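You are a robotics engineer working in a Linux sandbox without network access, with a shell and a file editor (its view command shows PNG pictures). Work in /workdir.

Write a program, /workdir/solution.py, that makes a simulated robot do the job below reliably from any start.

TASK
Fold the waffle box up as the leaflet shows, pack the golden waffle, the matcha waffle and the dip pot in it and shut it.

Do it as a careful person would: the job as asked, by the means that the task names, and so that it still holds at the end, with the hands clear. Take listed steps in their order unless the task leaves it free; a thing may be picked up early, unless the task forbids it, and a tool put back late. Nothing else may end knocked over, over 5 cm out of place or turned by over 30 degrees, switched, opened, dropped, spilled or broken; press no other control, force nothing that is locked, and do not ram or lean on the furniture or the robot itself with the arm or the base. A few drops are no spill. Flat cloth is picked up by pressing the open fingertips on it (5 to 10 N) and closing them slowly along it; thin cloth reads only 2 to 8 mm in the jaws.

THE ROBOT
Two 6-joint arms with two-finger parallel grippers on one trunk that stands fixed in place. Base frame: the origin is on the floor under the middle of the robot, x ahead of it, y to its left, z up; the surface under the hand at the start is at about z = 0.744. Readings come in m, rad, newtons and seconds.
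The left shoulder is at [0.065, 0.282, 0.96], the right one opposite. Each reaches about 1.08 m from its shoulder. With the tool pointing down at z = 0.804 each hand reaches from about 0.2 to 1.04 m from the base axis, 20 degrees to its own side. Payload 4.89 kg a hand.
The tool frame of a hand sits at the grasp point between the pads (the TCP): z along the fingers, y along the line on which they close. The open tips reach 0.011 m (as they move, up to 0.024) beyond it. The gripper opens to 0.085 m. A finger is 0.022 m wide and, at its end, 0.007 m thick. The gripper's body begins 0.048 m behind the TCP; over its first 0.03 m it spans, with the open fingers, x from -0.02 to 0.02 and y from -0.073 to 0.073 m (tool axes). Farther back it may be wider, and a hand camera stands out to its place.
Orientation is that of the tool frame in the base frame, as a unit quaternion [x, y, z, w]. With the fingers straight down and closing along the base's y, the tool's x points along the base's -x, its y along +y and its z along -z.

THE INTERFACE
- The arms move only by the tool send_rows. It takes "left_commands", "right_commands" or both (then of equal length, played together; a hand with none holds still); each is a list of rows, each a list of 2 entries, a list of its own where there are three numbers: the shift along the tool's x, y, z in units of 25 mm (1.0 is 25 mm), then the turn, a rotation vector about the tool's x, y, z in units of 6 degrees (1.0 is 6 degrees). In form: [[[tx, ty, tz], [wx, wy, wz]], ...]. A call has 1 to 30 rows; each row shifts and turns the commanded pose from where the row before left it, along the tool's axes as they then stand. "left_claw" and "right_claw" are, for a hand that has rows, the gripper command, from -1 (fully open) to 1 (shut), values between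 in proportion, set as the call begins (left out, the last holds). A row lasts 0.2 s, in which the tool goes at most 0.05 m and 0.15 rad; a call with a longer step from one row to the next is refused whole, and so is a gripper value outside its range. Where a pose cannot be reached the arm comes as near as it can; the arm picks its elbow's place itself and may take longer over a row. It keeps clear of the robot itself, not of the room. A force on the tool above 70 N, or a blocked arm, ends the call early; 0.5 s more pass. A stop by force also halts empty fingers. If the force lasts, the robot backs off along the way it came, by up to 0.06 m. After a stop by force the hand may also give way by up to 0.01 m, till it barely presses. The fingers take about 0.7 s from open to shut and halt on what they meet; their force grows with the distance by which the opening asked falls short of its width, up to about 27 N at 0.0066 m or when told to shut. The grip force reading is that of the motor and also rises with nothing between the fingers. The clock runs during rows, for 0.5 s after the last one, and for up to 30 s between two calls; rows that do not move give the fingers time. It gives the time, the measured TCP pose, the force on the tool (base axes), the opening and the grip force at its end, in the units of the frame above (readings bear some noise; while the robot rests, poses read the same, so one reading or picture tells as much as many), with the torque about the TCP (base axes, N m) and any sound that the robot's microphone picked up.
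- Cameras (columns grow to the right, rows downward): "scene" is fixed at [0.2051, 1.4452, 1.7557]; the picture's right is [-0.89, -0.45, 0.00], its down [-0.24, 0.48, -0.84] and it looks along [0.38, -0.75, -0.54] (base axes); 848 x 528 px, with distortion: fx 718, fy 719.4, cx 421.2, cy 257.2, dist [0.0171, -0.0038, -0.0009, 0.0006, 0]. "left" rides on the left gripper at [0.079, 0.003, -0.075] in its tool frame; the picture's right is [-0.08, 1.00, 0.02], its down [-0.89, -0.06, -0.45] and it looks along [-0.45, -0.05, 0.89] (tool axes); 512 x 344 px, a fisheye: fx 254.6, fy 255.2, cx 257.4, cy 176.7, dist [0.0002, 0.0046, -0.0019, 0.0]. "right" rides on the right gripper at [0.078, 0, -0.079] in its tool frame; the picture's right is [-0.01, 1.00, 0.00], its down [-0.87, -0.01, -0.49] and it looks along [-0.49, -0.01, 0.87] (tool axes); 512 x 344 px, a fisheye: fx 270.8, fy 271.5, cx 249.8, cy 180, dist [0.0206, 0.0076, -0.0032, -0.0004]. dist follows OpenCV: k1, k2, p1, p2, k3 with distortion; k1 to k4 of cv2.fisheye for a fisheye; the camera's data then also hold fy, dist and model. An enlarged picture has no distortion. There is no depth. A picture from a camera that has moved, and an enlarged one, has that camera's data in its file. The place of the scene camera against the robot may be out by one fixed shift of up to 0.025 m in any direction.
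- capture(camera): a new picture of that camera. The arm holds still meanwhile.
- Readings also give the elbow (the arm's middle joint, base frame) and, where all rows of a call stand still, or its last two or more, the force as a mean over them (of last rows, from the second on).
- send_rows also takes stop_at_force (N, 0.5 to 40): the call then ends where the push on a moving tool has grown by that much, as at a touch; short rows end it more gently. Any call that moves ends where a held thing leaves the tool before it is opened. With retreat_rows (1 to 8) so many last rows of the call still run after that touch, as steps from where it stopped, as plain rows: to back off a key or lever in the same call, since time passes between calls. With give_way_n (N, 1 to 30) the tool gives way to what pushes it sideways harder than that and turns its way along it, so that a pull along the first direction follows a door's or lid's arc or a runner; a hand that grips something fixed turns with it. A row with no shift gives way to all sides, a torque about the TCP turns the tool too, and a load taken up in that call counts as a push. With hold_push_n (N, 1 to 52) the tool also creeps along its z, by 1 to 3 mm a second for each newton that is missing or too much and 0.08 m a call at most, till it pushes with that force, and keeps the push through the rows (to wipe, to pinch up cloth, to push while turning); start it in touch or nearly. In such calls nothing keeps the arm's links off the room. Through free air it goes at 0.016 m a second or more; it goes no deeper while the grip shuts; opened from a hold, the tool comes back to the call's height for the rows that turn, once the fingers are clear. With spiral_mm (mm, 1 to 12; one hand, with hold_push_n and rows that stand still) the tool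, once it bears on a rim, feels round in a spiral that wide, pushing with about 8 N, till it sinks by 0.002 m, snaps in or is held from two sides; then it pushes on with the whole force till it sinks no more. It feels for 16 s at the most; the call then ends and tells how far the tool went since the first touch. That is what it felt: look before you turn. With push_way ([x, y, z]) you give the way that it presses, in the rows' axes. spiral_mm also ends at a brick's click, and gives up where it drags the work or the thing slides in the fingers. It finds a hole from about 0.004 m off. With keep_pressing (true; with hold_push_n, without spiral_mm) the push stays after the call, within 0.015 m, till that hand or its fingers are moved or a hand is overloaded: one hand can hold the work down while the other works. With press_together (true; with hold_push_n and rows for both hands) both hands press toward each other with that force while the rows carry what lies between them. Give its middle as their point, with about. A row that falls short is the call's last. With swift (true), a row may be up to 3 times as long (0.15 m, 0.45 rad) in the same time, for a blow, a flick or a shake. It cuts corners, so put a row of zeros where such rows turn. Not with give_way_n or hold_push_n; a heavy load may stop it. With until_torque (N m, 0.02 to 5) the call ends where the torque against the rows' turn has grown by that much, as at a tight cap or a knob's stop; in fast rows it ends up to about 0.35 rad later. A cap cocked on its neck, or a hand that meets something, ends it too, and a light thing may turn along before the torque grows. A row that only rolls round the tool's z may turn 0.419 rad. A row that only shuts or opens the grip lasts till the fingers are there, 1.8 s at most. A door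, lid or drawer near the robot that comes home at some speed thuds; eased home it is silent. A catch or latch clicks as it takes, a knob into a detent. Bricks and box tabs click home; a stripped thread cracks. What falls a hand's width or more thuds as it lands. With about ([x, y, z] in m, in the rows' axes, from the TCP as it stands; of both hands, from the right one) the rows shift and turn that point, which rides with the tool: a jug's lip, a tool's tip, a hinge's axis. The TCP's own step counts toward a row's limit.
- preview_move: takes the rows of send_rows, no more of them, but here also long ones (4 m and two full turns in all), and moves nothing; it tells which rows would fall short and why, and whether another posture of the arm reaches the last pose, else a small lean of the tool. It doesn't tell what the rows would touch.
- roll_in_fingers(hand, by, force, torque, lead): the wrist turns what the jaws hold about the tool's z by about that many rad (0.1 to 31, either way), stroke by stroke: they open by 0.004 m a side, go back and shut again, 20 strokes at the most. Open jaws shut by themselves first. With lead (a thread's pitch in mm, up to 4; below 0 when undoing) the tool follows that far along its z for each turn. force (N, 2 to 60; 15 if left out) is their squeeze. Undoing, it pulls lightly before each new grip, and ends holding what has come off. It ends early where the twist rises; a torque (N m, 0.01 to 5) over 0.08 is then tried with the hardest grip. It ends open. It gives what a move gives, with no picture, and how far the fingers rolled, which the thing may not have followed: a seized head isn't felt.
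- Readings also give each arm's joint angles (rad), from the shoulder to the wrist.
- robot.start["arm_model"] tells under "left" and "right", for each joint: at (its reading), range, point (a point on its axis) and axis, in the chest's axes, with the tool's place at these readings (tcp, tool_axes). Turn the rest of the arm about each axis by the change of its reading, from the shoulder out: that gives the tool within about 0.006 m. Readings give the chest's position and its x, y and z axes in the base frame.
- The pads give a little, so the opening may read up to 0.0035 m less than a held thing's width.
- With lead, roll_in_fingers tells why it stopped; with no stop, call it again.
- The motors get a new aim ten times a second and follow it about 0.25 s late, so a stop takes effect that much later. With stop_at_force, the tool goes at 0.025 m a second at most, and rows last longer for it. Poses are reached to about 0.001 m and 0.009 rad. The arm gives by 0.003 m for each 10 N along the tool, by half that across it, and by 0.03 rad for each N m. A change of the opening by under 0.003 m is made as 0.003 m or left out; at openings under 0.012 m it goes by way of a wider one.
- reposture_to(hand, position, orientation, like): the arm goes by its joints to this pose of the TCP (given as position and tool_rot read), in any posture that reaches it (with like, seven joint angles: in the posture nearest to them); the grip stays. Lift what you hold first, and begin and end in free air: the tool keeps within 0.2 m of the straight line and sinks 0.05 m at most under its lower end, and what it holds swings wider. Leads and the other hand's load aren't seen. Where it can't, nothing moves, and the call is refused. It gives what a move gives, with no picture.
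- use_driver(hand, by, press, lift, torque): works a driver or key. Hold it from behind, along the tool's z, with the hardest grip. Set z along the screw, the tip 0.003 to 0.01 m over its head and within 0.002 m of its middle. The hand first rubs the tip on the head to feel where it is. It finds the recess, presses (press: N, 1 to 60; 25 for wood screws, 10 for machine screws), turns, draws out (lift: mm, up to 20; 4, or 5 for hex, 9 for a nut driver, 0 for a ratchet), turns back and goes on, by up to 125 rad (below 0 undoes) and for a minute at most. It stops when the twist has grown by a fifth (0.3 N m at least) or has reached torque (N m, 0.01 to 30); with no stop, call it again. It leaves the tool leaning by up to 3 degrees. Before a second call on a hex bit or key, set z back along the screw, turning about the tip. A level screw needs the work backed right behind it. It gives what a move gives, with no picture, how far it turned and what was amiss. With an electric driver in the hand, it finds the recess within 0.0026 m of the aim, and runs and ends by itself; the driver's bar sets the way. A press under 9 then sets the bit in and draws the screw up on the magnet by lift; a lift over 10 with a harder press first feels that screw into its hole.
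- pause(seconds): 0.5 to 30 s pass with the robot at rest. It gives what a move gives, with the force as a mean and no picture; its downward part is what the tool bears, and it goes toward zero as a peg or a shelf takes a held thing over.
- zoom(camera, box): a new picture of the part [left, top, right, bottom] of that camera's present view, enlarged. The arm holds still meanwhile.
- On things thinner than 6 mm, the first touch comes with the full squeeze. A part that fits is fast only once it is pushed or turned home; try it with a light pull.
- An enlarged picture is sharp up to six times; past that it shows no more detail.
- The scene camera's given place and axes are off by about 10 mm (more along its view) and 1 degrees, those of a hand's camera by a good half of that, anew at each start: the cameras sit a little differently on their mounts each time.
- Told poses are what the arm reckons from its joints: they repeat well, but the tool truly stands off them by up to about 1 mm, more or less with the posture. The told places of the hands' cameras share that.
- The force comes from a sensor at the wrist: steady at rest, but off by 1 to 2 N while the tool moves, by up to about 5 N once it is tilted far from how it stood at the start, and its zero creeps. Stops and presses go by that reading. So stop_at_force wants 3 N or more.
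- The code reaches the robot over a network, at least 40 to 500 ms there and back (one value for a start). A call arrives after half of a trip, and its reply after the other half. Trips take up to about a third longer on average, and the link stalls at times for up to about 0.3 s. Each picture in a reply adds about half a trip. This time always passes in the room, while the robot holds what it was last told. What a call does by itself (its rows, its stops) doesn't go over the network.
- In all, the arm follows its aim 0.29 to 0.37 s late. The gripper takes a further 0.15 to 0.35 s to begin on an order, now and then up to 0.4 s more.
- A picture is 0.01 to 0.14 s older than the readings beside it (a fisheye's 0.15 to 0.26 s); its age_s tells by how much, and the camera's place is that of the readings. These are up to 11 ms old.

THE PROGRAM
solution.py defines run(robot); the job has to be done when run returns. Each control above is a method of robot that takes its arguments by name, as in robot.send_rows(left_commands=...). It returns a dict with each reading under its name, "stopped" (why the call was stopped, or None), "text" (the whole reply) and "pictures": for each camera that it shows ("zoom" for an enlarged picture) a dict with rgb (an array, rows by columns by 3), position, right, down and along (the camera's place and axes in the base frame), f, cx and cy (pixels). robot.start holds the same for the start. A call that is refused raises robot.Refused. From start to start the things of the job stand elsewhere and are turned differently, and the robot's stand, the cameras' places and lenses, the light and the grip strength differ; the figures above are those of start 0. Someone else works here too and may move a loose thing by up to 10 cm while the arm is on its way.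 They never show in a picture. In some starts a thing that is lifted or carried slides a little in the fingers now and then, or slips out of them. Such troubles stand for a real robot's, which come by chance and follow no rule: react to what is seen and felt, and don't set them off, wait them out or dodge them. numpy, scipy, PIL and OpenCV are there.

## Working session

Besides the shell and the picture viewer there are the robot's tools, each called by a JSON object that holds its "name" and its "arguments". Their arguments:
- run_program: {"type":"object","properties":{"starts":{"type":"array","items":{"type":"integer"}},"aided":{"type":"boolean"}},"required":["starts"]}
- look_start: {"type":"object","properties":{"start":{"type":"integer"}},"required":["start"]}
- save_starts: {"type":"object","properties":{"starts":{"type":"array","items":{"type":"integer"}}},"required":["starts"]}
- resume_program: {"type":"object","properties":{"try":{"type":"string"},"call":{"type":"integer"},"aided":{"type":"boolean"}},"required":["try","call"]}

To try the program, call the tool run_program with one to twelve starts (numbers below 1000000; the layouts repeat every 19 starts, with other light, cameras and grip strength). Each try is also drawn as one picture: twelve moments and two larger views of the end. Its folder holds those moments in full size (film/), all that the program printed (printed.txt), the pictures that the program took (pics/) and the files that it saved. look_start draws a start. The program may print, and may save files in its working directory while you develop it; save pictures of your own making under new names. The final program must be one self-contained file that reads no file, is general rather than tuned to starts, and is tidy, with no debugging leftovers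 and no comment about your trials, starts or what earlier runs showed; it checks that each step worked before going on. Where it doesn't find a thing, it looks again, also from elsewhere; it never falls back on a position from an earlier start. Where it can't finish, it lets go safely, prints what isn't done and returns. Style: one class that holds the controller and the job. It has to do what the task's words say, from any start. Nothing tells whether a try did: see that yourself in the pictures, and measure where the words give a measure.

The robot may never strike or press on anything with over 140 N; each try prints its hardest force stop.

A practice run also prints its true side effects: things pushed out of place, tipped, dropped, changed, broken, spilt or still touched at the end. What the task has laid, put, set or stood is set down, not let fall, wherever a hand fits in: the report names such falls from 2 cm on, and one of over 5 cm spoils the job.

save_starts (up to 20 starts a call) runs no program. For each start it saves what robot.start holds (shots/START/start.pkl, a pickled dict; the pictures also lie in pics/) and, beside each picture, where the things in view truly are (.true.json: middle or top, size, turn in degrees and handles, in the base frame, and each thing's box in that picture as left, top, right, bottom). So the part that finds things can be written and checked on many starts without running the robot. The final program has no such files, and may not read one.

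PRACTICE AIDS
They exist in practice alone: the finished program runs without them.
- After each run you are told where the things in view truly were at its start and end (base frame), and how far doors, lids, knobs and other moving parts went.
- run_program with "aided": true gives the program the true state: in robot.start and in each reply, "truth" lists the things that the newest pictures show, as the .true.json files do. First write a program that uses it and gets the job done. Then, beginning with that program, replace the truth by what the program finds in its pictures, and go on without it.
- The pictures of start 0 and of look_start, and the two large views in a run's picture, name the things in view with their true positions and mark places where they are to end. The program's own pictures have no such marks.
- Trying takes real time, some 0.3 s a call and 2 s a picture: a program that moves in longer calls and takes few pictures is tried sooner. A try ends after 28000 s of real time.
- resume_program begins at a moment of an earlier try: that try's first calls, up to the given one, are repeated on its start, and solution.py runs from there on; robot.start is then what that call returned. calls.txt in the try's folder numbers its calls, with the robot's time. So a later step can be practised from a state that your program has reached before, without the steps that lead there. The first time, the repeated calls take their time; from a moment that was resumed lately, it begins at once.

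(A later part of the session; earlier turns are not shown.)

```bash
cd /workdir && cat src/c_vision.py
```

```text
    # ------------------------------------------------------------------ seeing

    def view(self, camera, picture=None):
        """A picture with its camera's data and the arms' shapes."""
        picture = picture or self.robot.capture(camera=camera)['pictures'][camera]
        axes = np.column_stack([picture['right'], picture['down'], picture['along']])
        told = rigid(1000 * np.array(picture['position']), Rotation.from_matrix(axes).as_matrix())
        if camera in HANDS:
            self.lens[camera], self.mount[camera] = picture, inv(self.pose(camera)) @ told
        view = SimpleNamespace(camera=camera, lens=picture, told=told, eye=told @ self.trim[camera],
                               rgb=np.float32(picture['rgb']), arms=[self.shape(hand) for hand in HANDS])
        self.keep(view)  #dbg
        return view

    @staticmethod
    def in_sight(view, points):
        """Which points lie in the picture and not behind an arm."""
        height, width = view.lens['rgb'].shape[:2]
        pixels = project(view.lens, view.eye, points)
        rays = points - view.eye[:3, 3]
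        depth = norm(rays, axis=-1)
        rays = rays / depth[..., None]
        seen = (pixels > 4).all(-1) & (pixels < (width - 5, height - 5)).all(-1)
        seen &= rays @ view.eye[:3, 2] > cos(57)
        for arm in view.arms:
            for centre, radius in zip(arm.centres[0] - view.eye[:3, 3], arm.radii + 4):
                if norm(centre) > radius + 25:
                    along = rays @ centre
                    seen &= (along < np.sqrt(centre @ centre - radius ** 2)) | (along > depth + radius)
        return seen

    @staticmethod
    def card_depth(view, poses, points):
        """Where the ray to each point first meets card, as a multiple of the point's distance."""
        depth = np.full(points.shape[:-1], np.inf)
        for name, pose in poses.items():
            origin, rays = apply(inv(pose), view.eye[:3, 3]), (points - view.eye[:3, 3]) @ pose[:3, :3]
            t = (1.5 - origin[2]) / (rays[..., 2] + 1e-9)
            cells = np.clip(origin[:2] + rays[..., :2] * t[..., None] + 350.5, 0, 699).astype(int)
            met = PANELS[name].mask[cells[..., 1], cells[..., 0]] & (t > 0)
            depth = np.where(met, np.minimum(depth, t), depth)
        return depth

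    def look(self, hand, points, distance, unlike=()):
        """Take a picture from where the hand sees these points best, and unlike earlier views."""
        middle = (points.min(0) + points.max(0)) / 2
        eyes, slants = [], []
        for slant, bearing, roll in product((0, 15, 30, 45), range(0, 360, 30), range(0, 360, 30)):
            if slant or not bearing:
                facing = turn(turn(Z, bearing) @ Y, slant) @ turn(Z, roll) @ DOWN
                eyes.append(rigid(middle - facing[:, 2] * distance / cos(slant), facing @ turn(X, -10)))
                slants.append(slant)
        poses = np.array(eyes) @ inv(self.mount[hand])
        shape, other = arm_shape(hand, poses, OPEN), self.shape(OTHER[hand])
        gaps = self.clearance(shape, self.room_blocks() + self.card_blocks(), other)
        *rows, now, rest = stances(hand, np.r_[poses, [self.aim[hand], self.rest_pose(hand)]])
        for share in (0.12, 0.25, 0.4):
            on_the_way = stance_poses(hand, np.array(rows) + share * (rest - rows))
            gaps = np.minimum(gaps, arm_gaps(arm_shape(hand, on_the_way, OPEN), other))
        scores = {}
        for k in np.flatnonzero((gaps > 20) & (poses[:, 2, 2] < -0.55)):
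            own = SimpleNamespace(centres=shape.centres[k:k + 1, :12], radii=shape.radii[:12])
            seen = self.in_sight(SimpleNamespace(lens=self.lens[hand], eye=eyes[k], arms=[own, other]), points)
            novelty = min([1] + [norm(eyes[k][:3, :3] - view.eye[:3, :3]) / 3
                                 + norm(eyes[k][:3, 3] - view.eye[:3, 3]) / 700 for view in unlike])
            ease = min(gaps[k], 60) / 400 - abs(rows[k][6] - now[6]) / 3000
            scores[k] = seen.mean() + 0.8 * novelty - (slants[k] / 80) ** 2 + ease
        if not scores:
            raise RuntimeError(f'the {hand} hand has nowhere to look from')
        self.travel(hand, poses[max(scores, key=scores.get)], OPEN)
        return self.view(hand)

    def table_grid(self, cell=4):
        x, y = np.meshgrid(np.arange(250, 1450, cell), np.arange(-950, 1000, cell))
        return np.dstack([x, y, np.full(x.shape, self.place[2])])

    def slopes(self, view, grid, channel, blur, faint=8):
        """The gradient of one colour over the table's plane, with strong edges levelled."""
        image = cv2.GaussianBlur(sample(view.rgb, project(view.lens, view.eye, grid))[..., channel], (0, 0), blur)
        slope = np.dstack(np.gradient(image)[::-1])
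        seen = cv2.resize(np.float32(self.in_sight(view, grid[::3, ::3])), image.shape[::-1])
        return np.float32(slope / (norm(slope, axis=2, keepdims=True) + faint) * seen[..., None])

    @staticmethod
    def match_outline(slope, points, normals, yaw, cell=4):
        """How well a bright shape with this outline and yaw fits at each cell of the grid."""
        rotation = turn(Z, yaw)[:2, :2]
        cells = np.round(points[:, :2] @ rotation.T / cell).astype(int)
        reach = abs(cells).max()
        kernel = np.zeros((2 * reach + 1, 2 * reach + 1, 2), np.float32)
        np.add.at(kernel, (cells[:, 1] + reach, cells[:, 0] + reach), -normals[:, :2] @ rotation.T)
        return sum(cv2.filter2D(slope[..., k], -1, kernel[..., k], borderType=cv2.BORDER_CONSTANT)
                   for k in (0, 1)) / len(points)

    def spot_blank(self, views):
        """The flat blank's rough place in the view that shows it best, or None."""
        grid = self.table_grid()
        points, normals = (np.concatenate([getattr(p, key) for p in PANELS.values()]) for key in ('rim', 'normals'))
        above = SimpleNamespace(eye=rigid(1e4 * Z))
        outer = np.isinf(self.card_depth(above, panel_poses(np.eye(4), {}), points + 5 * normals))
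        best = 0.35, None
        for view in views:
            slope = self.slopes(view, grid, 0, 1.5)
            for yaw in range(0, 360, 3):
                fit = self.match_outline(slope, points[outer], normals[outer], yaw)
                if fit.max() > best[0]:
                    best = fit.max(), np.r_[grid.reshape(-1, 3)[fit.argmax()], yaw]
        self.note('spot_blank', best)  #dbg
        return best[1]

    def card_edges(self, view, reach):
        """Look for edges within reach (pixels) of the card's outline.

        Returns how many of its points are in sight, and a function that tells by how much
        given poses of the panels miss the edges found.
        """
        poses = panel_poses(self.box, self.angles)
        rims, acrosses, alongs = [], [], []
        for name, panel in PANELS.items():
            alongs.append(np.cross(panel.normals, Z))
            rays = unit(panel.rim - apply(inv(poses[name]), view.eye[:3, 3]))
            across = unit(np.cross(rays, alongs[-1]))
            acrosses.append(across * np.sign((across * panel.normals).sum(1, keepdims=True)))
            cut_in_view = (rays * panel.normals).sum(1) < 0
            overhang = np.where(panel.cut, abs(across[:, 2]) * np.where(cut_in_view, 0.3, 1), 1)
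            rims.append(panel.rim + 1.5 * overhang[:, None] * acrosses[-1])

        def outline(poses, shifts=[0] * len(rims)):
            return np.concatenate([apply(pose, rim + shift) for pose, rim, shift in zip(poses.values(), rims, shifts)])

        points = outline(poses)
        across, along = outline(poses, acrosses) - points, outline(poses, alongs) - points
        pixels = project(view.lens, view.eye, points)
        normals = unit(project(view.lens, view.eye, points + across) - pixels)
        usable = self.in_sight(view, points)
        for beyond in (2, 6):
            usable &= np.isinf(self.card_depth(view, poses, points + beyond * across))
        offsets = np.arange(-reach - 2, reach + 3)
        profile = np.mean([sample(view.rgb, project(view.lens, view.eye, points + aside * along)[:, None]
                                  + normals[:, None] * offsets[:, None]) for aside in np.linspace(-5, 5, 5)], 0) @ (1, 0, -0.6)
        drop = profile[:, :-2] - profile[:, 2:]
        peak = 1 + (drop[:, 1:-1] * (1 - 0.4 * abs(offsets[2:-2]) / reach)).argmax(1)
        before, at, after = (drop[np.arange(len(peak)), peak + k] for k in (-1, 0, 1))
        found = usable & (at > 15) & (at >= before) & (at >= after)
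        shift = offsets[1 + peak] + 0.5 * (after - before) / np.maximum(2 * at - before - after, 1e-3)
        pixels = pixels + normals * shift[:, None]
        self.edges = pixels, usable, found  #dbg
        return usable.sum(), lambda poses: ((project(view.lens, view.eye, outline(poses)[found]) - pixels[found])
                                            * normals[found]).sum(1)

    def fit_box(self, views, names=(), reaches=(6, 3, 2), calibrate=False):
        """Fit the box's place and these fold angles to its outline; if asked, its height and the cameras too.

        Returns the share of the outline that lies where it should.
        """
        free = [0, 1, 2, 3] if calibrate else [0, 1, 3]
        cameras = HANDS if calibrate else ()
        loose = [name for name, panel in PANELS.items() if panel.parent == 'lid' and self.angles[name] > 20]
        doubts = {**dict.fromkeys(loose, 5), **dict.fromkeys(names, 15)}
        expected = vec(*(self.angles[name] for name in doubts))

        def misses(values):
            self.place[free], bends, trims = np.split(values, [len(free), len(free) + len(doubts)])
            self.angles.update(zip(doubts, expected + bends))
            for camera, trim in zip(cameras, trims.reshape(-1, 6)):
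                self.trim[camera] = rigid(trim[:3], Rotation.from_rotvec(trim[3:] / 500).as_matrix())
            for view in views:
                view.eye = view.told @ self.trim[view.camera]
            poses = panel_poses(self.box, self.angles)
            return np.concatenate([edge(poses) for edge in edges])

        def costs(values, scale):
            miss = misses(values) / scale
            return np.r_[values[len(free):] / spreads, scale * np.sign(miss) * np.sqrt(np.log1p(miss ** 2))]

        spreads = vec(*doubts.values(), *[8] * 6 * len(cameras))
        values = np.r_[self.place[free], 0 * spreads]
        for reach in reaches:
            counts, edges = zip(*(self.card_edges(view, reach) for view in views))
            if len(misses(values)) < 30:
                return 0
            values = least_squares(costs, values, args=[reach / 4], max_nfev=25).x
        share = (abs(misses(values)) < 1.3).sum() / sum(counts)
        self.note('fit_box share %.2f n %d' % (share, sum(counts)), self.place, self.box_error(), self.angle_error(doubts))  #dbg
        return share

    def card_cues(self, view):
        """The view without distortion: where it is card-coloured (up to 1) or not (-1), and dark cut edges."""
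        rays = np.dstack([*np.meshgrid(*(np.arange(-half, half) for half in FLAT_MIDDLE)),
                          np.full(2 * FLAT_MIDDLE[::-1], FLAT_FOCUS)]) @ view.eye[:3, :3].T
        points = view.eye[:3, 3] + rays * (view.eye[2, 3] - self.place[2]) / np.maximum(-rays[..., 2:], 20)
        seen = cv2.resize(np.float32(self.in_sight(view, points[2::4, 2::4])), points.shape[1::-1]) > 0.9
        red, _, blue = np.moveaxis(np.log(sample(view.rgb, project(view.lens, view.eye, points)) + 8), 2, 0)
        warmth = cv2.GaussianBlur(red - blue, (0, 0), 0.8)
        warmth -= np.percentile(warmth[seen], 20)
        card = np.clip(np.minimum(warmth - 0.27, 0.85 - warmth) / 0.08, -1, 1)
        dark = cv2.morphologyEx(red, cv2.MORPH_BLACKHAT, np.ones((7, 7)))
        return card * seen, np.clip(cv2.GaussianBlur(dark, (0, 0), 1.5) * 8 - 0.6, 0, 1) * seen

    def match_box(self, views, names):
        """Search for the place and the angles of these folds at which the box covers what looks like card."""
        cues = [(inv(view.eye), *self.card_cues(view)) for view in views]
        expected = np.r_[self.place, [self.angles[name] for name in names]]

        def likeness(values):
            poses = panel_poses(level(values[:4]), {**self.angles, **dict(zip(names, values[4:]))})
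            total = -2 * np.minimum(abs(values - expected), 20).sum()
            total += 30 * min(0, min(apply(poses[name], PANELS[name].corners)[:, 2].min() for name in PANELS) - values[2])
            for inward, card, dark in cues:
                covered = np.zeros(card.shape, np.uint8)
                for name, panel in PANELS.items():
                    pose = inward @ poses[name]
                    cv2.fillPoly(covered, [np.int32(16 * flat_pixels(apply(pose, panel.corners)))], 1, shift=4)
                    if name in names:
                        rim = apply(pose, panel.rim)
                        facing = np.maximum(-(unit(rim) @ pose[:3, :3] * panel.normals).sum(1), 0)
                        total += 20 * (facing * panel.cut) @ sample(dark, flat_pixels(rim))
                total += cv2.mean(card, covered)[0] * cv2.countNonZero(covered)
            return total

        units = np.eye(len(expected))
        shifts, bends = [units[0], units[1], units[3] / 4], dict(zip(names, units[4:]))
        pairs = [bends[PANELS[name].parent] - share * bends[name]
                 for name in names if PANELS[name].parent in names for share in (1, 1.5)]
        pairs += [share * bend + np.r_[self.box[:3, :3] @ PANELS[name].out, np.zeros(len(names) + 1)]
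                  for name, bend in bends.items() for share in (-2, -1, -0.5, 0.5, 1, 2)]
        values, best = expected, likeness(expected)
        for size, moves in ((40, shifts), (16, shifts), (None, bends.values()),
                            *((size, [*shifts, *bends.values(), *pairs]) for size in (8, 4, 2))):
            for _ in range(4 if size else 1):
                before = best
                for move in moves:
                    for trial in values + np.outer((-size, size) if size else np.arange(-15, 120, 7) - values @ move, move):
                        score = likeness(trial)
                        if score > best:
                            values, best = trial, score
                if best == before:
                    break
        self.place = values[:4].copy()
        self.angles.update(zip(names, values[4:]))

    def card_points(self, names=PANELS):
        poses = panel_poses(self.box, self.angles)
        return np.concatenate([apply(poses[name], PANELS[name].corners) for name in names])

    def inspect(self, hand, *names):
        """See where the box is and how it is folded, at these creases and those that stand free."""
        points = self.card_points([*PANELS, *names * 4])
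        for group in (('floor', 'back wall'), ('front wall', 'inner wall'), ('back wall', 'lid')):
            names += group * bool(4 < self.angles[group[0]] < 80)
        names, views, expected = [name for name in PANELS if name in names], [], dict(self.angles)
        for distance in (250, 280, 430, 250):
            views = views[-1:] + [self.look(hand, points, distance, views)]
            self.angles.update(expected)
            self.match_box(views, names)
            if self.fit_box(views, names) < 0.5:
                points = self.card_points()
            elif len(views) > 1 or all(name != 'lid' and abs(self.angles[name] - expected[name]) < 13 for name in names):
                return
        raise RuntimeError("the box can't be made out")

    def check(self, hand, name, least, *names):
        """Make sure by sight that a panel is folded at least so far."""
        self.inspect(hand, name, *names)
        self.note('CHECK', name, self.true_angles())  #dbg
        if self.angles[name] < least:
            raise RuntimeError(f'the {name} is not folded')

    def find_table(self, views):
        """The corner where the table's front edge meets the counter on the right."""
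        grid = self.table_grid()
        above = SimpleNamespace(eye=rigid(self.place[:3] + 1e4 * Z))
        card = np.isfinite(self.card_depth(above, panel_poses(self.box, self.angles), grid))
        bare = cv2.dilate(np.uint8(card), np.ones((11, 11))) == 0
        slopes = np.array([self.slopes(view, grid, 0, 1.2, 2) * bare[..., None] for view in views])
        cells = grid[..., :2] - self.place[:2]

        def strongest(across, near, far, start, end, signed):
            along = across[::-1] * (-1, 1)
            offsets, lengths = cells @ across, cells @ along
            inside = (offsets > near) & (offsets < far) & (lengths > start) & (lengths < end)
            steps = slopes[:, inside] @ across
            votes = ((steps if signed else abs(steps)) - abs(slopes[:, inside] @ along)).sum(0)
            sums = np.convolve(np.bincount(np.int32(offsets[inside] - near), votes), np.hanning(21), 'same')
            return sums.max(), near + sums.argmax()

        (_, front), yaw = max((strongest(vec(cos(yaw), sin(yaw)), -380, -30, -650, 550, False), yaw)
                              for yaw in np.arange(-45, 80, 0.5))
        _, end = strongest(vec(sin(yaw), -cos(yaw)), 300, 1100, front, front + 400, True)
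        self.corner = np.r_[self.place[:3] + turn(Z, yaw) @ vec(front, -end, 0), yaw]

    def find_leaflet(self, views):
        """Fit the leaning white sheet to the views, beginning with its lower edge on the table."""
        grid = self.table_grid()
        slope = sum(self.slopes(view, grid, 2, 1.5) for view in views)
        across = np.outer(np.linspace(-0.48, 0.48, 40) * LEAFLET_WIDTH, Y)
        up = turn(Y, -LEAFLET_SLOPE) @ X
        rising = np.outer(np.linspace(0.03, 0.97, 20) * LEAFLET_LENGTH, up)
        border = np.concatenate([across, rising + Y * LEAFLET_WIDTH / 2, rising - Y * LEAFLET_WIDTH / 2])
        outward = np.repeat([-up, Y, -Y], (40, 20, 20), 0)

        def best_of(places):
            poses = np.array([level(place) for place in places])
            inner, outer = ((border + gap * outward) @ poses[:, :3, :3].transpose(0, 2, 1) + poses[:, None, :3, 3]
                            for gap in (-5, 5))
            total = 0
            for view in views:
                white, beside = (sample(view.rgb, project(view.lens, view.eye, points))[..., 2]
                                 for points in (inner, outer))
                total += (np.clip(white - beside, -20, 110) * self.in_sight(view, inner)).sum(1)
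            return places[np.argmax(total)]

        behind = apply(inv(level(self.corner)), grid)[..., 0] > 250
        behind &= norm(grid - apply(self.box, 60 * Y), axis=2) > 175
        places = []
        for yaw in self.corner[3] + np.arange(-60, 61, 3):
            fit = self.match_outline(slope, across, np.tile(-X, (40, 1)), yaw) * behind
            middle = grid.reshape(-1, 3)[fit.argmax()]
            places += [np.r_[middle + turn(Z, yaw) @ Y * shift, yaw] for shift in range(-160, 161, 8)]
        place = best_of(places)
        for size in (6, 3, 1.5):
            place = best_of([place + size * vec(x, y, 0, yaw / 4) for x, y, yaw in product(range(-2, 3), repeat=3)])
        self.leaflet = place

    def table_top(self, cell, height=0):
        """A grid of points this high over the table, from its corner on."""
        x, y = np.meshgrid(np.arange(0, 700, cell), np.arange(0, 1200, cell))
        return apply(level(np.r_[self.corner[:2], self.place[2] + height, self.corner[3]]), np.dstack([x, y, 0 * x]))

    def before_leaflet(self, view, points):
        """Which points are neither hidden by the leaflet nor seen against it."""
        eye, rays = apply(inv(self.leaflet_sheet()), view.eye[:3, 3]), apply(inv(self.leaflet_sheet()), points)
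        crossing = eye + (rays - eye) * eye[2] / (eye[2] - rays[..., 2:])
        return (rays[..., 2] > 30) | (abs(crossing) > vec(LEAFLET_LENGTH, LEAFLET_WIDTH, 1) / 2 + 4).any(-1)

    def coloured_like(self, view, name, points):
        """Which points have this food's colour, judged against the grey of the table."""
        table = self.table_top(8)
        bare = self.in_sight(view, table) & self.before_leaflet(view, table)
        bare &= np.isinf(self.card_depth(view, panel_poses(self.box, self.angles), table))
        if bare.sum() < 50:
            return np.zeros(points.shape[:-1], bool)
        colours, greys = (np.log(sample(view.rgb, project(view.lens, view.eye, p)) + 4) for p in (points, table))
        red, green, blue = np.moveaxis(colours - np.median(greys[bare], 0), -1, 0)
        return {'golden waffle': (green - blue > 0.48) & (red - green > 0.08) & (red > -0.5),
                'matcha waffle': (green - blue > 0.35) & (red - green < 0.0) & (green > -0.7),
                'dip pot': (blue > 0.5) & (red - blue < 0.25)}[name]

    def spot_food(self, view, name, lift=0):
        """A food's place and size from its colour and shape, if it is seen lying this high above the table."""
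        pot, cell = name == 'dip pot', 1.25
        grid = self.table_top(cell, lift + RIM_HEIGHTS[name])
        rough, unhindered = grid[::6, ::6], SimpleNamespace(lens=view.lens, eye=view.eye, arms=[])
        in_frame = np.uint8(self.in_sight(unhindered, rough) & self.before_leaflet(view, rough))
        mask = self.coloured_like(view, name, grid) * cv2.resize(in_frame, grid.shape[1::-1])
        found = {}
        for contour in cv2.findContours(cv2.medianBlur(mask, 3), cv2.RETR_EXTERNAL, cv2.CHAIN_APPROX_NONE)[0]:
            middle, sides, yaw = cv2.minAreaRect(contour)
            length, width = cell * (max(sides) + 0.3), cell * (min(sides) + 0.3)
            filled = cv2.contourArea(cv2.convexHull(contour)) * cell ** 2 / (length * width)
            if pot:
                likely = 36 < width < 60 and length < 1.12 * width and 0.68 < filled < 0.86
                length = width = (length + width) / 2
            else:
                likely = 86 < length < 125 and 1.7 < length / width < 2.45 and filled > 0.8
            if likely:
                place = np.r_[apply(level(self.corner), cell * vec(*middle, 0))[:2], self.place[2] + lift,
                              self.corner[3] + yaw + 90 * (sides[1] > sides[0])]
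                size = vec(length, width, POT_HEIGHT if pot else WAFFLE_HEIGHT)
                found[filled] = SimpleNamespace(name=name, place=place, size=size)
        self.mask = mask  #dbg
        return found[max(found)] if found else None

    def food_shift(self, hand, food, pose):
        """How far from this pose the hand's camera sees a food; None if it is nowhere near."""
        spots = vec(*product(np.linspace(-0.46, 0.46, 7), np.linspace(-0.44, 0.44, 7), (0,)))
        if food.name == 'dip pot':
            spots /= np.maximum(norm(spots, axis=1, keepdims=True) / 0.44, 1)
        spots = apply(pose, spots * food.size + RIM_HEIGHTS[food.name] * Z)
        shifts = vec(*product(range(-20, 21), range(-20, 21), (0,)))
        shares = self.coloured_like(self.view(hand), food.name, spots + shifts[:, None]).mean(1)
        best = np.argmax(shares - norm(shifts, axis=1) / 250)
        self.note('food_shift', shifts[best], '%.2f' % shares[best], self.food_error(food.name, pose))  #dbg
        return shifts[best] if shares[best] > 0.6 else None

    def see_foods(self, view):
        """Note where the view shows foods on the table, and tell which."""
        seen = {name: self.spot_food(view, name) for name in FOODS if name not in self.packed}
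        self.foods.update({name: food for name, food in seen.items() if food})
        return [name for name, food in seen.items() if food]

    @staticmethod
    def nearest(point):
        return min(HANDS, key=lambda hand: norm(point - ARM_BASE * MIRROR[hand]))

    def look_at_table(self, middle, distance, unlike=()):
        hand = self.nearest(middle)
        self.park(OTHER[hand])
        return self.look(hand, middle + distance * vec(*product((-0.3, 0, 0.3), (-0.3, 0, 0.3), (0,))), distance, unlike)

    def find_food(self, name):
        """Look at a food from close by; where it isn't to be seen, search the table for it."""
        views = []
        for along in (None, 250, 500, 750, 1000, 300):
            if along:
                self.see_foods(self.look_at_table(apply(level(self.corner), vec(230, along, 0)), 400))
            if name in self.foods:
                views.append(self.look_at_table(self.foods.pop(name).place[:3], 230, views))
                if name in self.see_foods(views[-1]):
                    self.note('found', self.foods[name].size, self.food_error(name, level(self.foods[name].place)))  #dbg
                    return self.foods[name]
        raise RuntimeError(f"the {name} can't be found")

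    def survey(self):
        """Find the blank, the table and the leaflet, and true up the hand cameras on the blank."""
        views = [self.view(hand) for hand in HANDS]
        place = self.spot_blank(views)
        self.move({hand: [rigid(Z * max(0, REST_HEIGHT - aim[2, 3])) @ aim] for hand, aim in self.aim.items()})
        if place is None:
            place = self.spot_blank([self.view('scene')])
        for y in (300, 0, 600):
            if place is None:
                place = self.spot_blank([self.look('left', vec((780, y, TABLE_GUESS)), 430)])
        if place is None:
            raise RuntimeError('the blank is not in sight')
        self.place = place
        for distance, hand in ((420, 'left'), (420, 'right'), (250, 'right'), (250, 'left')):
            self.park(OTHER[hand])
            own = []
            for _ in range(3):
                own.append(self.look(hand, self.card_points(), distance, own))
            views += own
            self.fit_box(views, reaches=(12, 8, 5, 3, 2), calibrate=True)
            if distance > 400:
                views.append(self.view(OTHER[hand]))
                self.find_table(views)
                self.find_leaflet(views)
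                self.note('room', self.corner, self.leaflet)  #dbg
        for view in views[::-1]:
            self.see_foods(view)
        self.note('foods', *[self.food_error(name, level(food.place)) for name, food in self.foods.items()])  #dbg
        for name in FOODS:
            if name not in self.foods:
                self.find_food(name)
```

```bash
cd /workdir && cat src/d_plan.py src/e_fold.py
```

```text
    # ------------------------------------------------------------------ sharing out the work

    @staticmethod
    def strokes(name, rows, width, rolls=(90, -90), shifts=(0,), hands=HANDS, leans=(0, -12, 12, -25, 25)):
        """The ways in which a hand can make a stroke across this panel's crease."""
        crease = level(np.r_[PANELS[name].hinge[:2], 0, heading(PANELS[name].out)])
        ways = [SimpleNamespace(hand=hand, frame=crease @ rigid(shift * Y), width=width, cost=abs(lean) / 3,
                                grip=turn(X, lean) @ turn(Z, roll) @ DOWN)
                for hand, roll, lean, shift in product(hands, rolls, leans, shifts)]
        for way in ways:
            way.poses = stroke(way, rows, width)
        return ways

    def room_for(self, shape, card, skip):
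        """Room at each pose of an arm whose first balls (skip) may touch the card; 25 is plenty."""
        table, *room = self.room_blocks()
        gaps = [self.clearance(shape, room), 2 * self.clearance(shape, self.food_blocks()),
                3 * self.clearance(shape, [table], skip=6), 3 * self.clearance(shape, card, skip=skip)]
        return np.minimum(np.min(gaps, 0), 25)

    def rank(self, ways, card):
        """The ways, the best first. A way may have partners, one of which the other hand is to take."""
        for way in ways:
            way.shape = arm_shape(way.hand, self.box @ np.array(way.poses), way.width)
            way.room = self.room_for(way.shape, card, 12).min()
            if hasattr(way, 'partners'):
                way.partner = self.rank(way.partners, card)[0]
                way.room = min(way.room, way.partner.room, 2 * arm_gaps(way.shape, way.partner.shape).min())
        return sorted(ways, key=lambda way: way.cost - way.room)

    def held_angles(self, hold):
        """The angles that change when the box is held down so: held by its lid, the tray tips up."""
        tipped = max(self.angles['floor'], self.angles['back wall'] + self.angles['lid'] - 3)
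        return {'floor': tipped, 'back wall': -3, 'lid': 0} if hold is ON_LID else {}

    def pair(self, ways, hold, folded, least):
        """The best way together with a pose in which the other hand holds the box, and their score."""
        held = self.held_angles(hold)
        before, after = self.card_blocks(**held), self.card_blocks(**held, **folded)
        ways = self.rank(ways, [block for block, moved in zip(before, after) if (block[0] == moved[0]).all()])
        best = SimpleNamespace(score=least, room=-np.inf)
        for hand in OTHER[ways[0].hand], ways[0].hand:
            own = [way for way in ways if way.hand != hand and way.room - way.cost + 5 > best.score]
            if not own:
                continue
            poses = np.array([inv(self.box) @ self.pose(hand)] + [rigid(spot) @ pose for spot in hold.spots for pose in HOLDS])
            tips = poses[:, :3, 3] + TIP[2] * poses[:, :3, 2]
            shape = arm_shape(hand, self.box @ poses, 0)
            room = self.room_for(shape, before + after, 6)
            costs = norm(tips - hold.spots.mean(0), axis=1) / 30 + 4 * (1 + poses[:, 2, 2])
            costs += self.retries * np.random.default_rng(self.retries).random(len(poses)) * 9
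            costs[0] = -5 if self.holder and self.holder.hand == hand and self.holder.hold is hold else np.inf
            for way in own:
                off_line = abs(apply(inv(way.frame), tips)[:, 1]) / 4 if hold is ON_LID else 0
                total = costs + way.cost + off_line
                hopeful = np.flatnonzero(np.minimum(room, way.room) - total > best.score)
                if len(hopeful):
                    gaps = arm_gaps(SimpleNamespace(centres=shape.centres[hopeful], radii=shape.radii), way.shape)
                    gaps = np.minimum(np.minimum(gaps, room[hopeful]), way.room)
                    scores = gaps - total[hopeful] - 2 * np.maximum(10 - gaps, 0)
                    k = scores.argmax()
                    if scores[k] > best.score:
                        best = SimpleNamespace(score=scores[k], room=gaps[k], way=way,
                                               hold=poses[hopeful[k]] if hopeful[k] else None)
                        best.why = way.room, room[hopeful[k]], hopeful[k]  #dbg
        return best

    def team_up(self, ways, hold, **folded):
        """Choose a way, and hold the box down with the other hand, clear of it and of the folded card."""
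        plan = self.make_room(lambda least: self.pair(ways, hold, folded, least))
        self.note('team %s room %.0f cost %.0f hold %d' % (plan.way.hand, plan.room, plan.way.cost, plan.hold is not None), *(['(%.0f %.0f %d)' % plan.why] if plan.room < 15 else []))  #dbg
        hand = plan.way.hand
        if plan.hold is None:
            self.bear_down(OTHER[hand], hold.force)
        else:
            self.let_go()
            self.park(hand)
            held = self.held_angles(hold)
            self.press(OTHER[hand], plan.hold, vec(0, -35, 125) if held else 65 * Z, hold.force)
            self.holder = SimpleNamespace(hand=OTHER[hand], hold=hold, free={name: self.angles[name] for name in held})
            self.angles.update(held)
            self.find_held_box(hand)
        return plan.way

    def find_held_box(self, hand):
        before = self.box
        self.inspect(hand)
        if abs(apply(self.box - before, PANELS['floor'].corners)).max() > 20:
            self.let_go()
            raise RuntimeError('the box has moved')

    def press(self, hand, pose, offset, force):
        """Come down from an offset on card that the shut fingers touch in this pose, and push on it."""
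        self.travel(hand, self.box @ rigid(offset) @ pose, 0)
        self.run_path(hand, [rigid(6 * unit(offset)) @ pose], stop_at_force=7)
        outward = unit((self.aim[hand][:3, 3] - ARM_BASE * MIRROR[hand]) * (1, 1, 0)) @ self.box[:3, :3]
        self.run_path(hand, [pose, rigid(-force / 2.4 * (Z + 0.18 * outward)) @ pose], step=4)
        self.bear_down(hand, force)

    def bear_down(self, hand, force):
        """Bring a hand's push to this force, straight down."""
        for _ in range(3):
            excess = self.force(hand) - force * Z
            if norm(excess) > 3 and excess[2] > -0.8 * force:
                self.nudge(hand, excess * (0.3, 0.3, 0.4))
        self.log('press', hand)  #dbg
        if self.force(hand)[2] < force / 2:
            raise RuntimeError(f'the {hand} hand finds nothing to press on')

    def lift_off(self, hand, height=80):
        """Ease a hand's push and raise it, as far as the room allows."""
        self.move({hand: [rigid(self.pose(hand)[:3, 3] + 3 * Z, self.aim[hand][:3, :3])]}, step=8, wait=0)
        poses = np.array([rigid(up * Z) @ self.aim[hand] for up in np.linspace(0, height, 9)])
        gaps = self.clearance(arm_shape(hand, poses, self.width(hand)), self.room_blocks()[1:])
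        self.move({hand: poses[np.cumprod(gaps >= min(gaps[0], 0)) > 0][-1:]})

    def let_go(self):
        if self.holder:
            hand = self.holder.hand
            self.park(OTHER[hand])
            self.angles.update(self.holder.free)
            self.holder = None
            self.lift_off(hand)

    def awkwardness(self, place):
        """Grows as a place of the box lies far from an arm, askew to the table or near the counter."""
        reach = max(norm(apply(level(place), 60 * Y) - ARM_BASE * MIRROR[hand]) for hand in HANDS)
        along = apply(inv(level(self.corner)) @ level(place), 65 * Y)[1]
        return reach / 15 + abs(wrap(place[3] - self.corner[3], 180)) / 10 + max(0, 720 - along) / 25

    def other_places(self):
        """Places along the table's edge that the box can be slid to, the handiest first."""
        outline = vec(*product((-0.5, 0, 0.5), (-0.5, 0.5), (0, 1)))
        things = [apply(level(food.place), outline * food.size) for food in self.foods.values()]
        things = np.concatenate(things + [apply(level(self.leaflet), np.linspace(-Y, Y, 12) * LEAFLET_WIDTH / 2)])
        card = self.card_blocks()

        def gap(place):
            return block_gaps(apply(self.box @ inv(level(place)), things), card).min()

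        borne, margins = np.r_[PANELS['floor'].corners, [200 * Y]], vec(18, 18, 18, 18, 45)
        places, least = [], min(12, gap(self.place) - 2)
        for along, skew in product(range(300, 1000, 40), (-24, -12, 0, 12, 24)):
            yaw = skew + 90 - 90 * self.far
            middle = apply(level(self.corner), vec((margins - borne @ turn(Z, yaw)[0]).max(), along, 0))
            place = np.r_[middle[:2], self.place[2], self.place[3] + wrap(self.corner[3] + yaw - self.place[3])]
            if gap(place) > 35 and min(map(gap, np.linspace(self.place, place, 9))) > least:
                places.append(place)
        return sorted(places, key=self.awkwardness)

    def make_room(self, planner):
        """The planner's best plan. If it is cramped here and less so elsewhere, slide the box there first."""
        present, goal = planner(-40).score, None
        if self.angles[self.near + ' side'] > 70:
            here, holder, best = self.place, self.holder, present - self.awkwardness(self.place) + 7
            self.holder = None
            for self.place in self.other_places():
                least = max(best + self.awkwardness(self.place), min(present, 18), -40)
                score = planner(least).score if least < 24 else least
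                if score > least:
                    best, goal = score - self.awkwardness(self.place), self.place
            self.place, self.holder = here, holder
        if goal is not None:
            self.note('move by', goal - self.place, 'from %.0f' % present)  #dbg
            self.slide_box(goal)
        plan = planner(-40)
        if plan.room < 0:
            raise RuntimeError('the hands have no room for it')
        return plan

    def slide_box(self, goal):
        """Pinch the near side and slide the box to another place."""
        self.let_go()
        start = self.place.copy()
        moves = [inv(self.box) @ level(place) for place in np.linspace(start, goal, 8)]
        ways = self.strokes(self.near + ' side', [(1, 85, 0), (1, 34 if self.packed else 28, 0)], 0, shifts=(0, -30, 30))
        for way in ways:
            way.poses += [move @ way.poses[1] for move in moves]
        way = self.rank(ways, [])[0]
        self.note('slide %s room %.0f cost %.0f' % (way.hand, way.room, way.cost))  #dbg
        if way.room < 0:
            raise RuntimeError('no hand can slide the box')
        self.park(OTHER[way.hand])
        self.find_held_box(way.hand)
        self.travel(way.hand, self.box @ way.poses[0], 40)
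        self.run_path(way.hand, [way.poses[1]], stop_at_force=5)
        self.set_grip(way.hand, 0)
        self.run_path(way.hand, way.poses[2:], step=12)
        self.place += goal - start
        self.set_grip(way.hand, 40)
        self.nudge(way.hand, 60 * Z)
        self.find_held_box(way.hand)

    # ------------------------------------------------------------------ folding

    def sweep(self, way, rows, width=0, **options):
        self.run_path(way.hand, stroke(way, rows, width), **options)
        self.trace(way, width)  #dbg

    def enter(self, way, row, width=0):
        """Come to the first row of a stroke through free air."""
        self.travel(way.hand, self.box @ stroke(way, [row], width)[0], width)

    def reached(self, way, width=0):
        """(distance outside the crease, height) of the working spot."""
        return apply(inv(way.frame), self.spot(way.hand, working_spot(way, width)))[::2]

    def load(self, way):
        """(outward, upward) force on the working hand."""
        return (self.force(way.hand) @ way.frame[:3, :3])[::2]

    def feel_edge(self, way, distance, force):
        """Press the outer pad on the table and against the card's edge, this far outside the crease.

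        Trues up the way by what is felt, and returns how far the hand aims into the card.
        """
        out, up = distance + 7, -2.5
        self.enter(way, (out, 70, 6), way.width)
        self.sweep(way, [(out, 8, 6)], way.width, stop_at_force=6)
        for _ in range(3):
            self.sweep(way, [(out, up, 6)], way.width, step=3)
            if self.load(way)[1] > 2:
                break
            up -= 2
        way.frame = way.frame @ rigid((np.clip(self.reached(way, way.width)[1] + 0.6, -2, 2)) * Z)
        up = -1.6 if self.load(way)[1] > 2 else -3
        self.sweep(way, [(out - 2, up, 6), (distance - 2.5, up, 6)], way.width, step=3)
        out = distance - 2.5
        for _ in range(3):
            if self.load(way)[0] < 0.85 * force:
                out -= min(4, (force - self.load(way)[0]) / 2.4)
                self.sweep(way, [(out, up, 6)], way.width, step=3)
        felt = self.reached(way, way.width)[0]
        if self.load(way)[0] < 0.6 * force:
            raise RuntimeError("the pad doesn't feel the card's edge")
        way.frame = way.frame @ rigid((felt - distance) * X)
        return felt - out

    def fold_up(self, name, hold, top=None, seconds=0):
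        """Lift a flat panel by its edge and fold it over; press it on to the top angle to set the crease."""
        panel = PANELS[name]
        outs, alongs = ((panel.corners - panel.hinge) @ turn(Z, heading(panel.out))).T[:2]
        depth, ends = outs.max(), alongs[outs > outs.max() - 1]

        def lifting(angle, preload=4.5):
            radius = depth - np.interp(angle, (55, 80, 105), (preload, 4.5, 10))
            return *chain((radius, angle), (1.5, angle - 90), (np.interp(angle, (0, 90), (0.8, 1.3)), -90)), 6

        def creasing(angle):
            return *chain((depth - 10 - 7 * cos(angle), angle), (1.5, angle - 90), (7, 0), (1.3, -90)), 0

        def pressed_to():
            out, up = self.reached(way)
            return heading(vec(out - 7, up - 0.2)) + 2

        rows = [(depth + 7, 70, 6), (depth + 7, 0, 6), lifting(60), lifting(120), (-20, 22, 0)]
        ways = self.strokes(name, rows, 45, shifts=ends.mean() + np.ptp(ends) * vec(0, -0.27, 0.27))
        way = self.team_up(ways, hold, **{name: top or 120})
        preload = 8
        if self.angles[name] < 12:
            preload = self.feel_edge(way, depth, (15 if hold is ON_FLOOR else 12) + 4 * self.retries) + 1.5
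            self.sweep(way, [lifting(angle, preload) for angle in range(4, 53, 12)]
                       + [lifting(35, 2), lifting(20, -2), (depth + 7, 8, 6)], 45)
        elif self.angles[name] < 50:
            self.enter(way, rows[0], 45)
        if self.angles[name] < 50:
            self.sweep(way, [(depth + 5, 0, 6), lifting(0, 0)], 45, step=15)
            self.sweep(way, [lifting(angle, preload) for angle in range(0, 121, 10)], 45, wait=2)
            self.sweep(way, [*((*chain((depth - 8, angle)), 6) for angle in range(105, 44, -15)), (depth, 75, 6)], 45)
            self.angles[name] = 62
        if top:
            self.enter(way, (depth + 12, 75, 0))
            self.sweep(way, [(depth + 12, 20, 0), *map(creasing, np.linspace(60, top, 9))], wait=2)
            aim = top
            for _ in range(4):
                if pressed_to() < top - 1.5:
                    aim += min(top - pressed_to(), 5)
                    self.sweep(way, [creasing(aim)])
            for share in (0.15, 0.25, 0.6):
                self.pause(share * seconds)
                self.note('pressed to %.1f' % pressed_to())  #dbg
                if pressed_to() > top + 0.7:
                    aim += top - pressed_to()
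                    self.sweep(way, [creasing(aim)], wait=0)
            self.sweep(way, [*map(creasing, np.linspace(top, 80, 6)), (25, 85, 0)])
            self.angles[name] = 88
        self.check(way.hand, name, 75 if top else 45)

    def fold_ear(self, name):
        """Swing an ear of a standing side round into the box, far enough for it to stay, and right the side."""
        sx, sy = np.sign(PANELS[name].hinge[:2])
        arms = {hand: apply(inv(self.box), ARM_BASE * MIRROR[hand]) for hand in HANDS}

        def pushing(way, angle, gap=0, height=15):
            along, normal = vec(-sx * sin(angle), sy * cos(angle), 0), vec(sx * cos(angle), sy * sin(angle), 0)
            rotation = (turn(np.cross(Z, arms[way.hand]), np.interp(angle, (0, 120), (way.lean, way.late_lean)))
                        @ turn(np.cross(Z, normal), 15) @ turn(Z, way.roll) @ DOWN)
            return fingertip(vec(sx * 91.5, sy * 73.3, height) + 45 * along + (1.5 + gap) * normal, normal, rotation)

        ways = [SimpleNamespace(hand=hand, roll=roll, lean=lean, late_lean=late_lean, width=0,
                                cost=lean / 5 + late_lean / 3 + abs(cos(roll)))
                for hand, roll, (lean, late_lean) in product(HANDS, range(0, 360, 45),
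                                                             ((0, 0), (15, 0), (0, 12), (15, 12), (25, 12), (8, 24)))]
        for way in ways:
            way.poses = [pushing(way, -30, 12, 85), pushing(way, -30, 12), *(pushing(way, a) for a in (20, 60, 105, 148))]
        way = self.team_up(ways, ON_FLOOR, **{name: 148})
        self.travel(way.hand, self.box @ way.poses[0], 0)
        self.run_path(way.hand, [way.poses[1]], stop_at_force=6)
        self.run_path(way.hand, [pushing(way, angle) for angle in range(-30, 91, 15)], stop_at_force=15)
        self.log('ear 90', way.hand)  #dbg
        self.run_path(way.hand, [pushing(way, angle) for angle in np.linspace(100, 148, 5)])
        self.pause(6)
        self.log('ear top', way.hand)  #dbg
        beside = [rigid(-55 * sy * Y) @ pushing(way, 0, gap, height) for gap, height in ((18, 42), (-2.5, 42), (18, 85))]
        self.run_path(way.hand, [*(pushing(way, angle) for angle in range(130, -31, -20)), beside[0]])
        self.log('ear off', way.hand)  #dbg
        self.run_path(way.hand, [beside[1]], step=4, wait=4)
        self.log('side', way.hand)  #dbg
        self.run_path(way.hand, [beside[0]], step=2, wait=0)
        self.run_path(way.hand, [beside[2]])
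        self.angles[name] = 85
        self.check(way.hand, name, 55)

    def break_wall(self, names, bends, rest):
        """Scoop up the far edge of a wall and the two panels on it, and bend them through these angles."""
        lengths = [abs(PANELS[name].corners[2, 1] - PANELS[name].hinge[1]) for name in names]
        edge = sum(lengths)
        under = [(edge - inward, up, tilt) for inward, up, tilt in (
            (3.7, 4.6, 14), (4.7, 10.6, 24), (6.7, 17.6, 36), (9.7, 23.6, 48), (15.7, 27.6, 55), (27.7, 30.6, 55))]
        arc = scooping(lengths - 21 * Z, bends)
        away = [(edge + 11, arc[0][1], 40), (edge + 11, arc[0][1] + 60, 30)]
        ways = self.strokes(names[0], [(edge + 7, 70, 6), (edge + 7, 0, 6), *under[2::2], *arc[::-4], *away], 45)
        way = self.team_up(ways, ON_FLOOR, **dict(zip(names, bends[-1])))
        self.feel_edge(way, edge, 11 + 3 * self.retries)
        self.angles.update(zip(names, rest))
        self.sweep(way, under, 45)
        self.sweep(way, arc, 45, step=20)
        self.sweep(way, arc[::-1] + away, 45, step=20)
        self.check(way.hand, names[0], 20)

    def roll_front(self, names):
        """Stand the front wall up, roll it over the ears and push its tabs into their slots."""
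        over = [(130, 110, 30), (130, 40, 35), (96.5, 36, 50)]
        for wall, bend, tilt in ((33, 18, 50), (50, 24, 42), (62, 32, 34), (70, 42, 26), (76, 57, 18), (81, 75, 10),
                                 (84, 92, 4)):
            over.append((*chain((53.1, wall), (6.7, wall + 0.45 * bend), (45, wall + bend), (1.5, wall + bend - 90),
                                (11, -tilt)), tilt))
        if self.angles['wall top'] + self.angles['inner wall'] > 55:
            over = [(95, 110, 20), (95, 22, 20), (55, 30, 12), (14, 46, 4), (9, 61, 4), (-5, 66, 4), (-28, 65, 4)]
        down = [(-36, 57, 4), (-40, 45, 4), (-41, 33, 2), (-39, 22, 0), (-35, 14, -4), (-29, 14, -4)]
        ways = self.strokes('front wall', over[::2] + down[2::2] + [(-10, 8, -4)], 0, rolls=(0, 180))
        way = self.team_up(ways, ON_FLOOR, **dict(zip(names, (88, 50, 60))))
        self.enter(way, over[0])
        self.angles.update(zip(names, (48, 50, 35)))
        self.sweep(way, over[1:], step=20)
        self.sweep(way, down, step=5)
        # The tabs rub on the floor: push them over it with a lift, then ease off and draw them down.
        aim, across = down[-1][0], 0
        for force in (14, 19, 22, *np.arange(24, 40, 0.7)):
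            aim += np.clip((force + self.load(way)[0]) / 2.2, 0, 7)
            self.sweep(way, [(aim, min(self.reached(way)[1] + 2.5, 23), -4)], step=1.2, wait=2)
            out = self.reached(way)[0]
            across += out > -19
            if self.clicks > 1 or out > -2 or (force < 20 and self.load(way)[0] > -3.5):
                break
            if across > 2:
                self.sweep(way, [(out + 4.5, 17, -4), (out + 4.5, 7, -4), (out + 2, 13, -4)], step=2, wait=3)
                aim, across = out + 2, 0
                if self.clicks > 1:
                    break
        self.sweep(way, [(-32, 20, -4), (-32, 90, 0)], step=10)
        if self.clicks:
            self.angles.update(zip(names, (89.5, 81, 98)))
        self.check(way.hand, 'front wall', 78)
        self.angles.update(zip(names, (89.5, 81, 98)))
```

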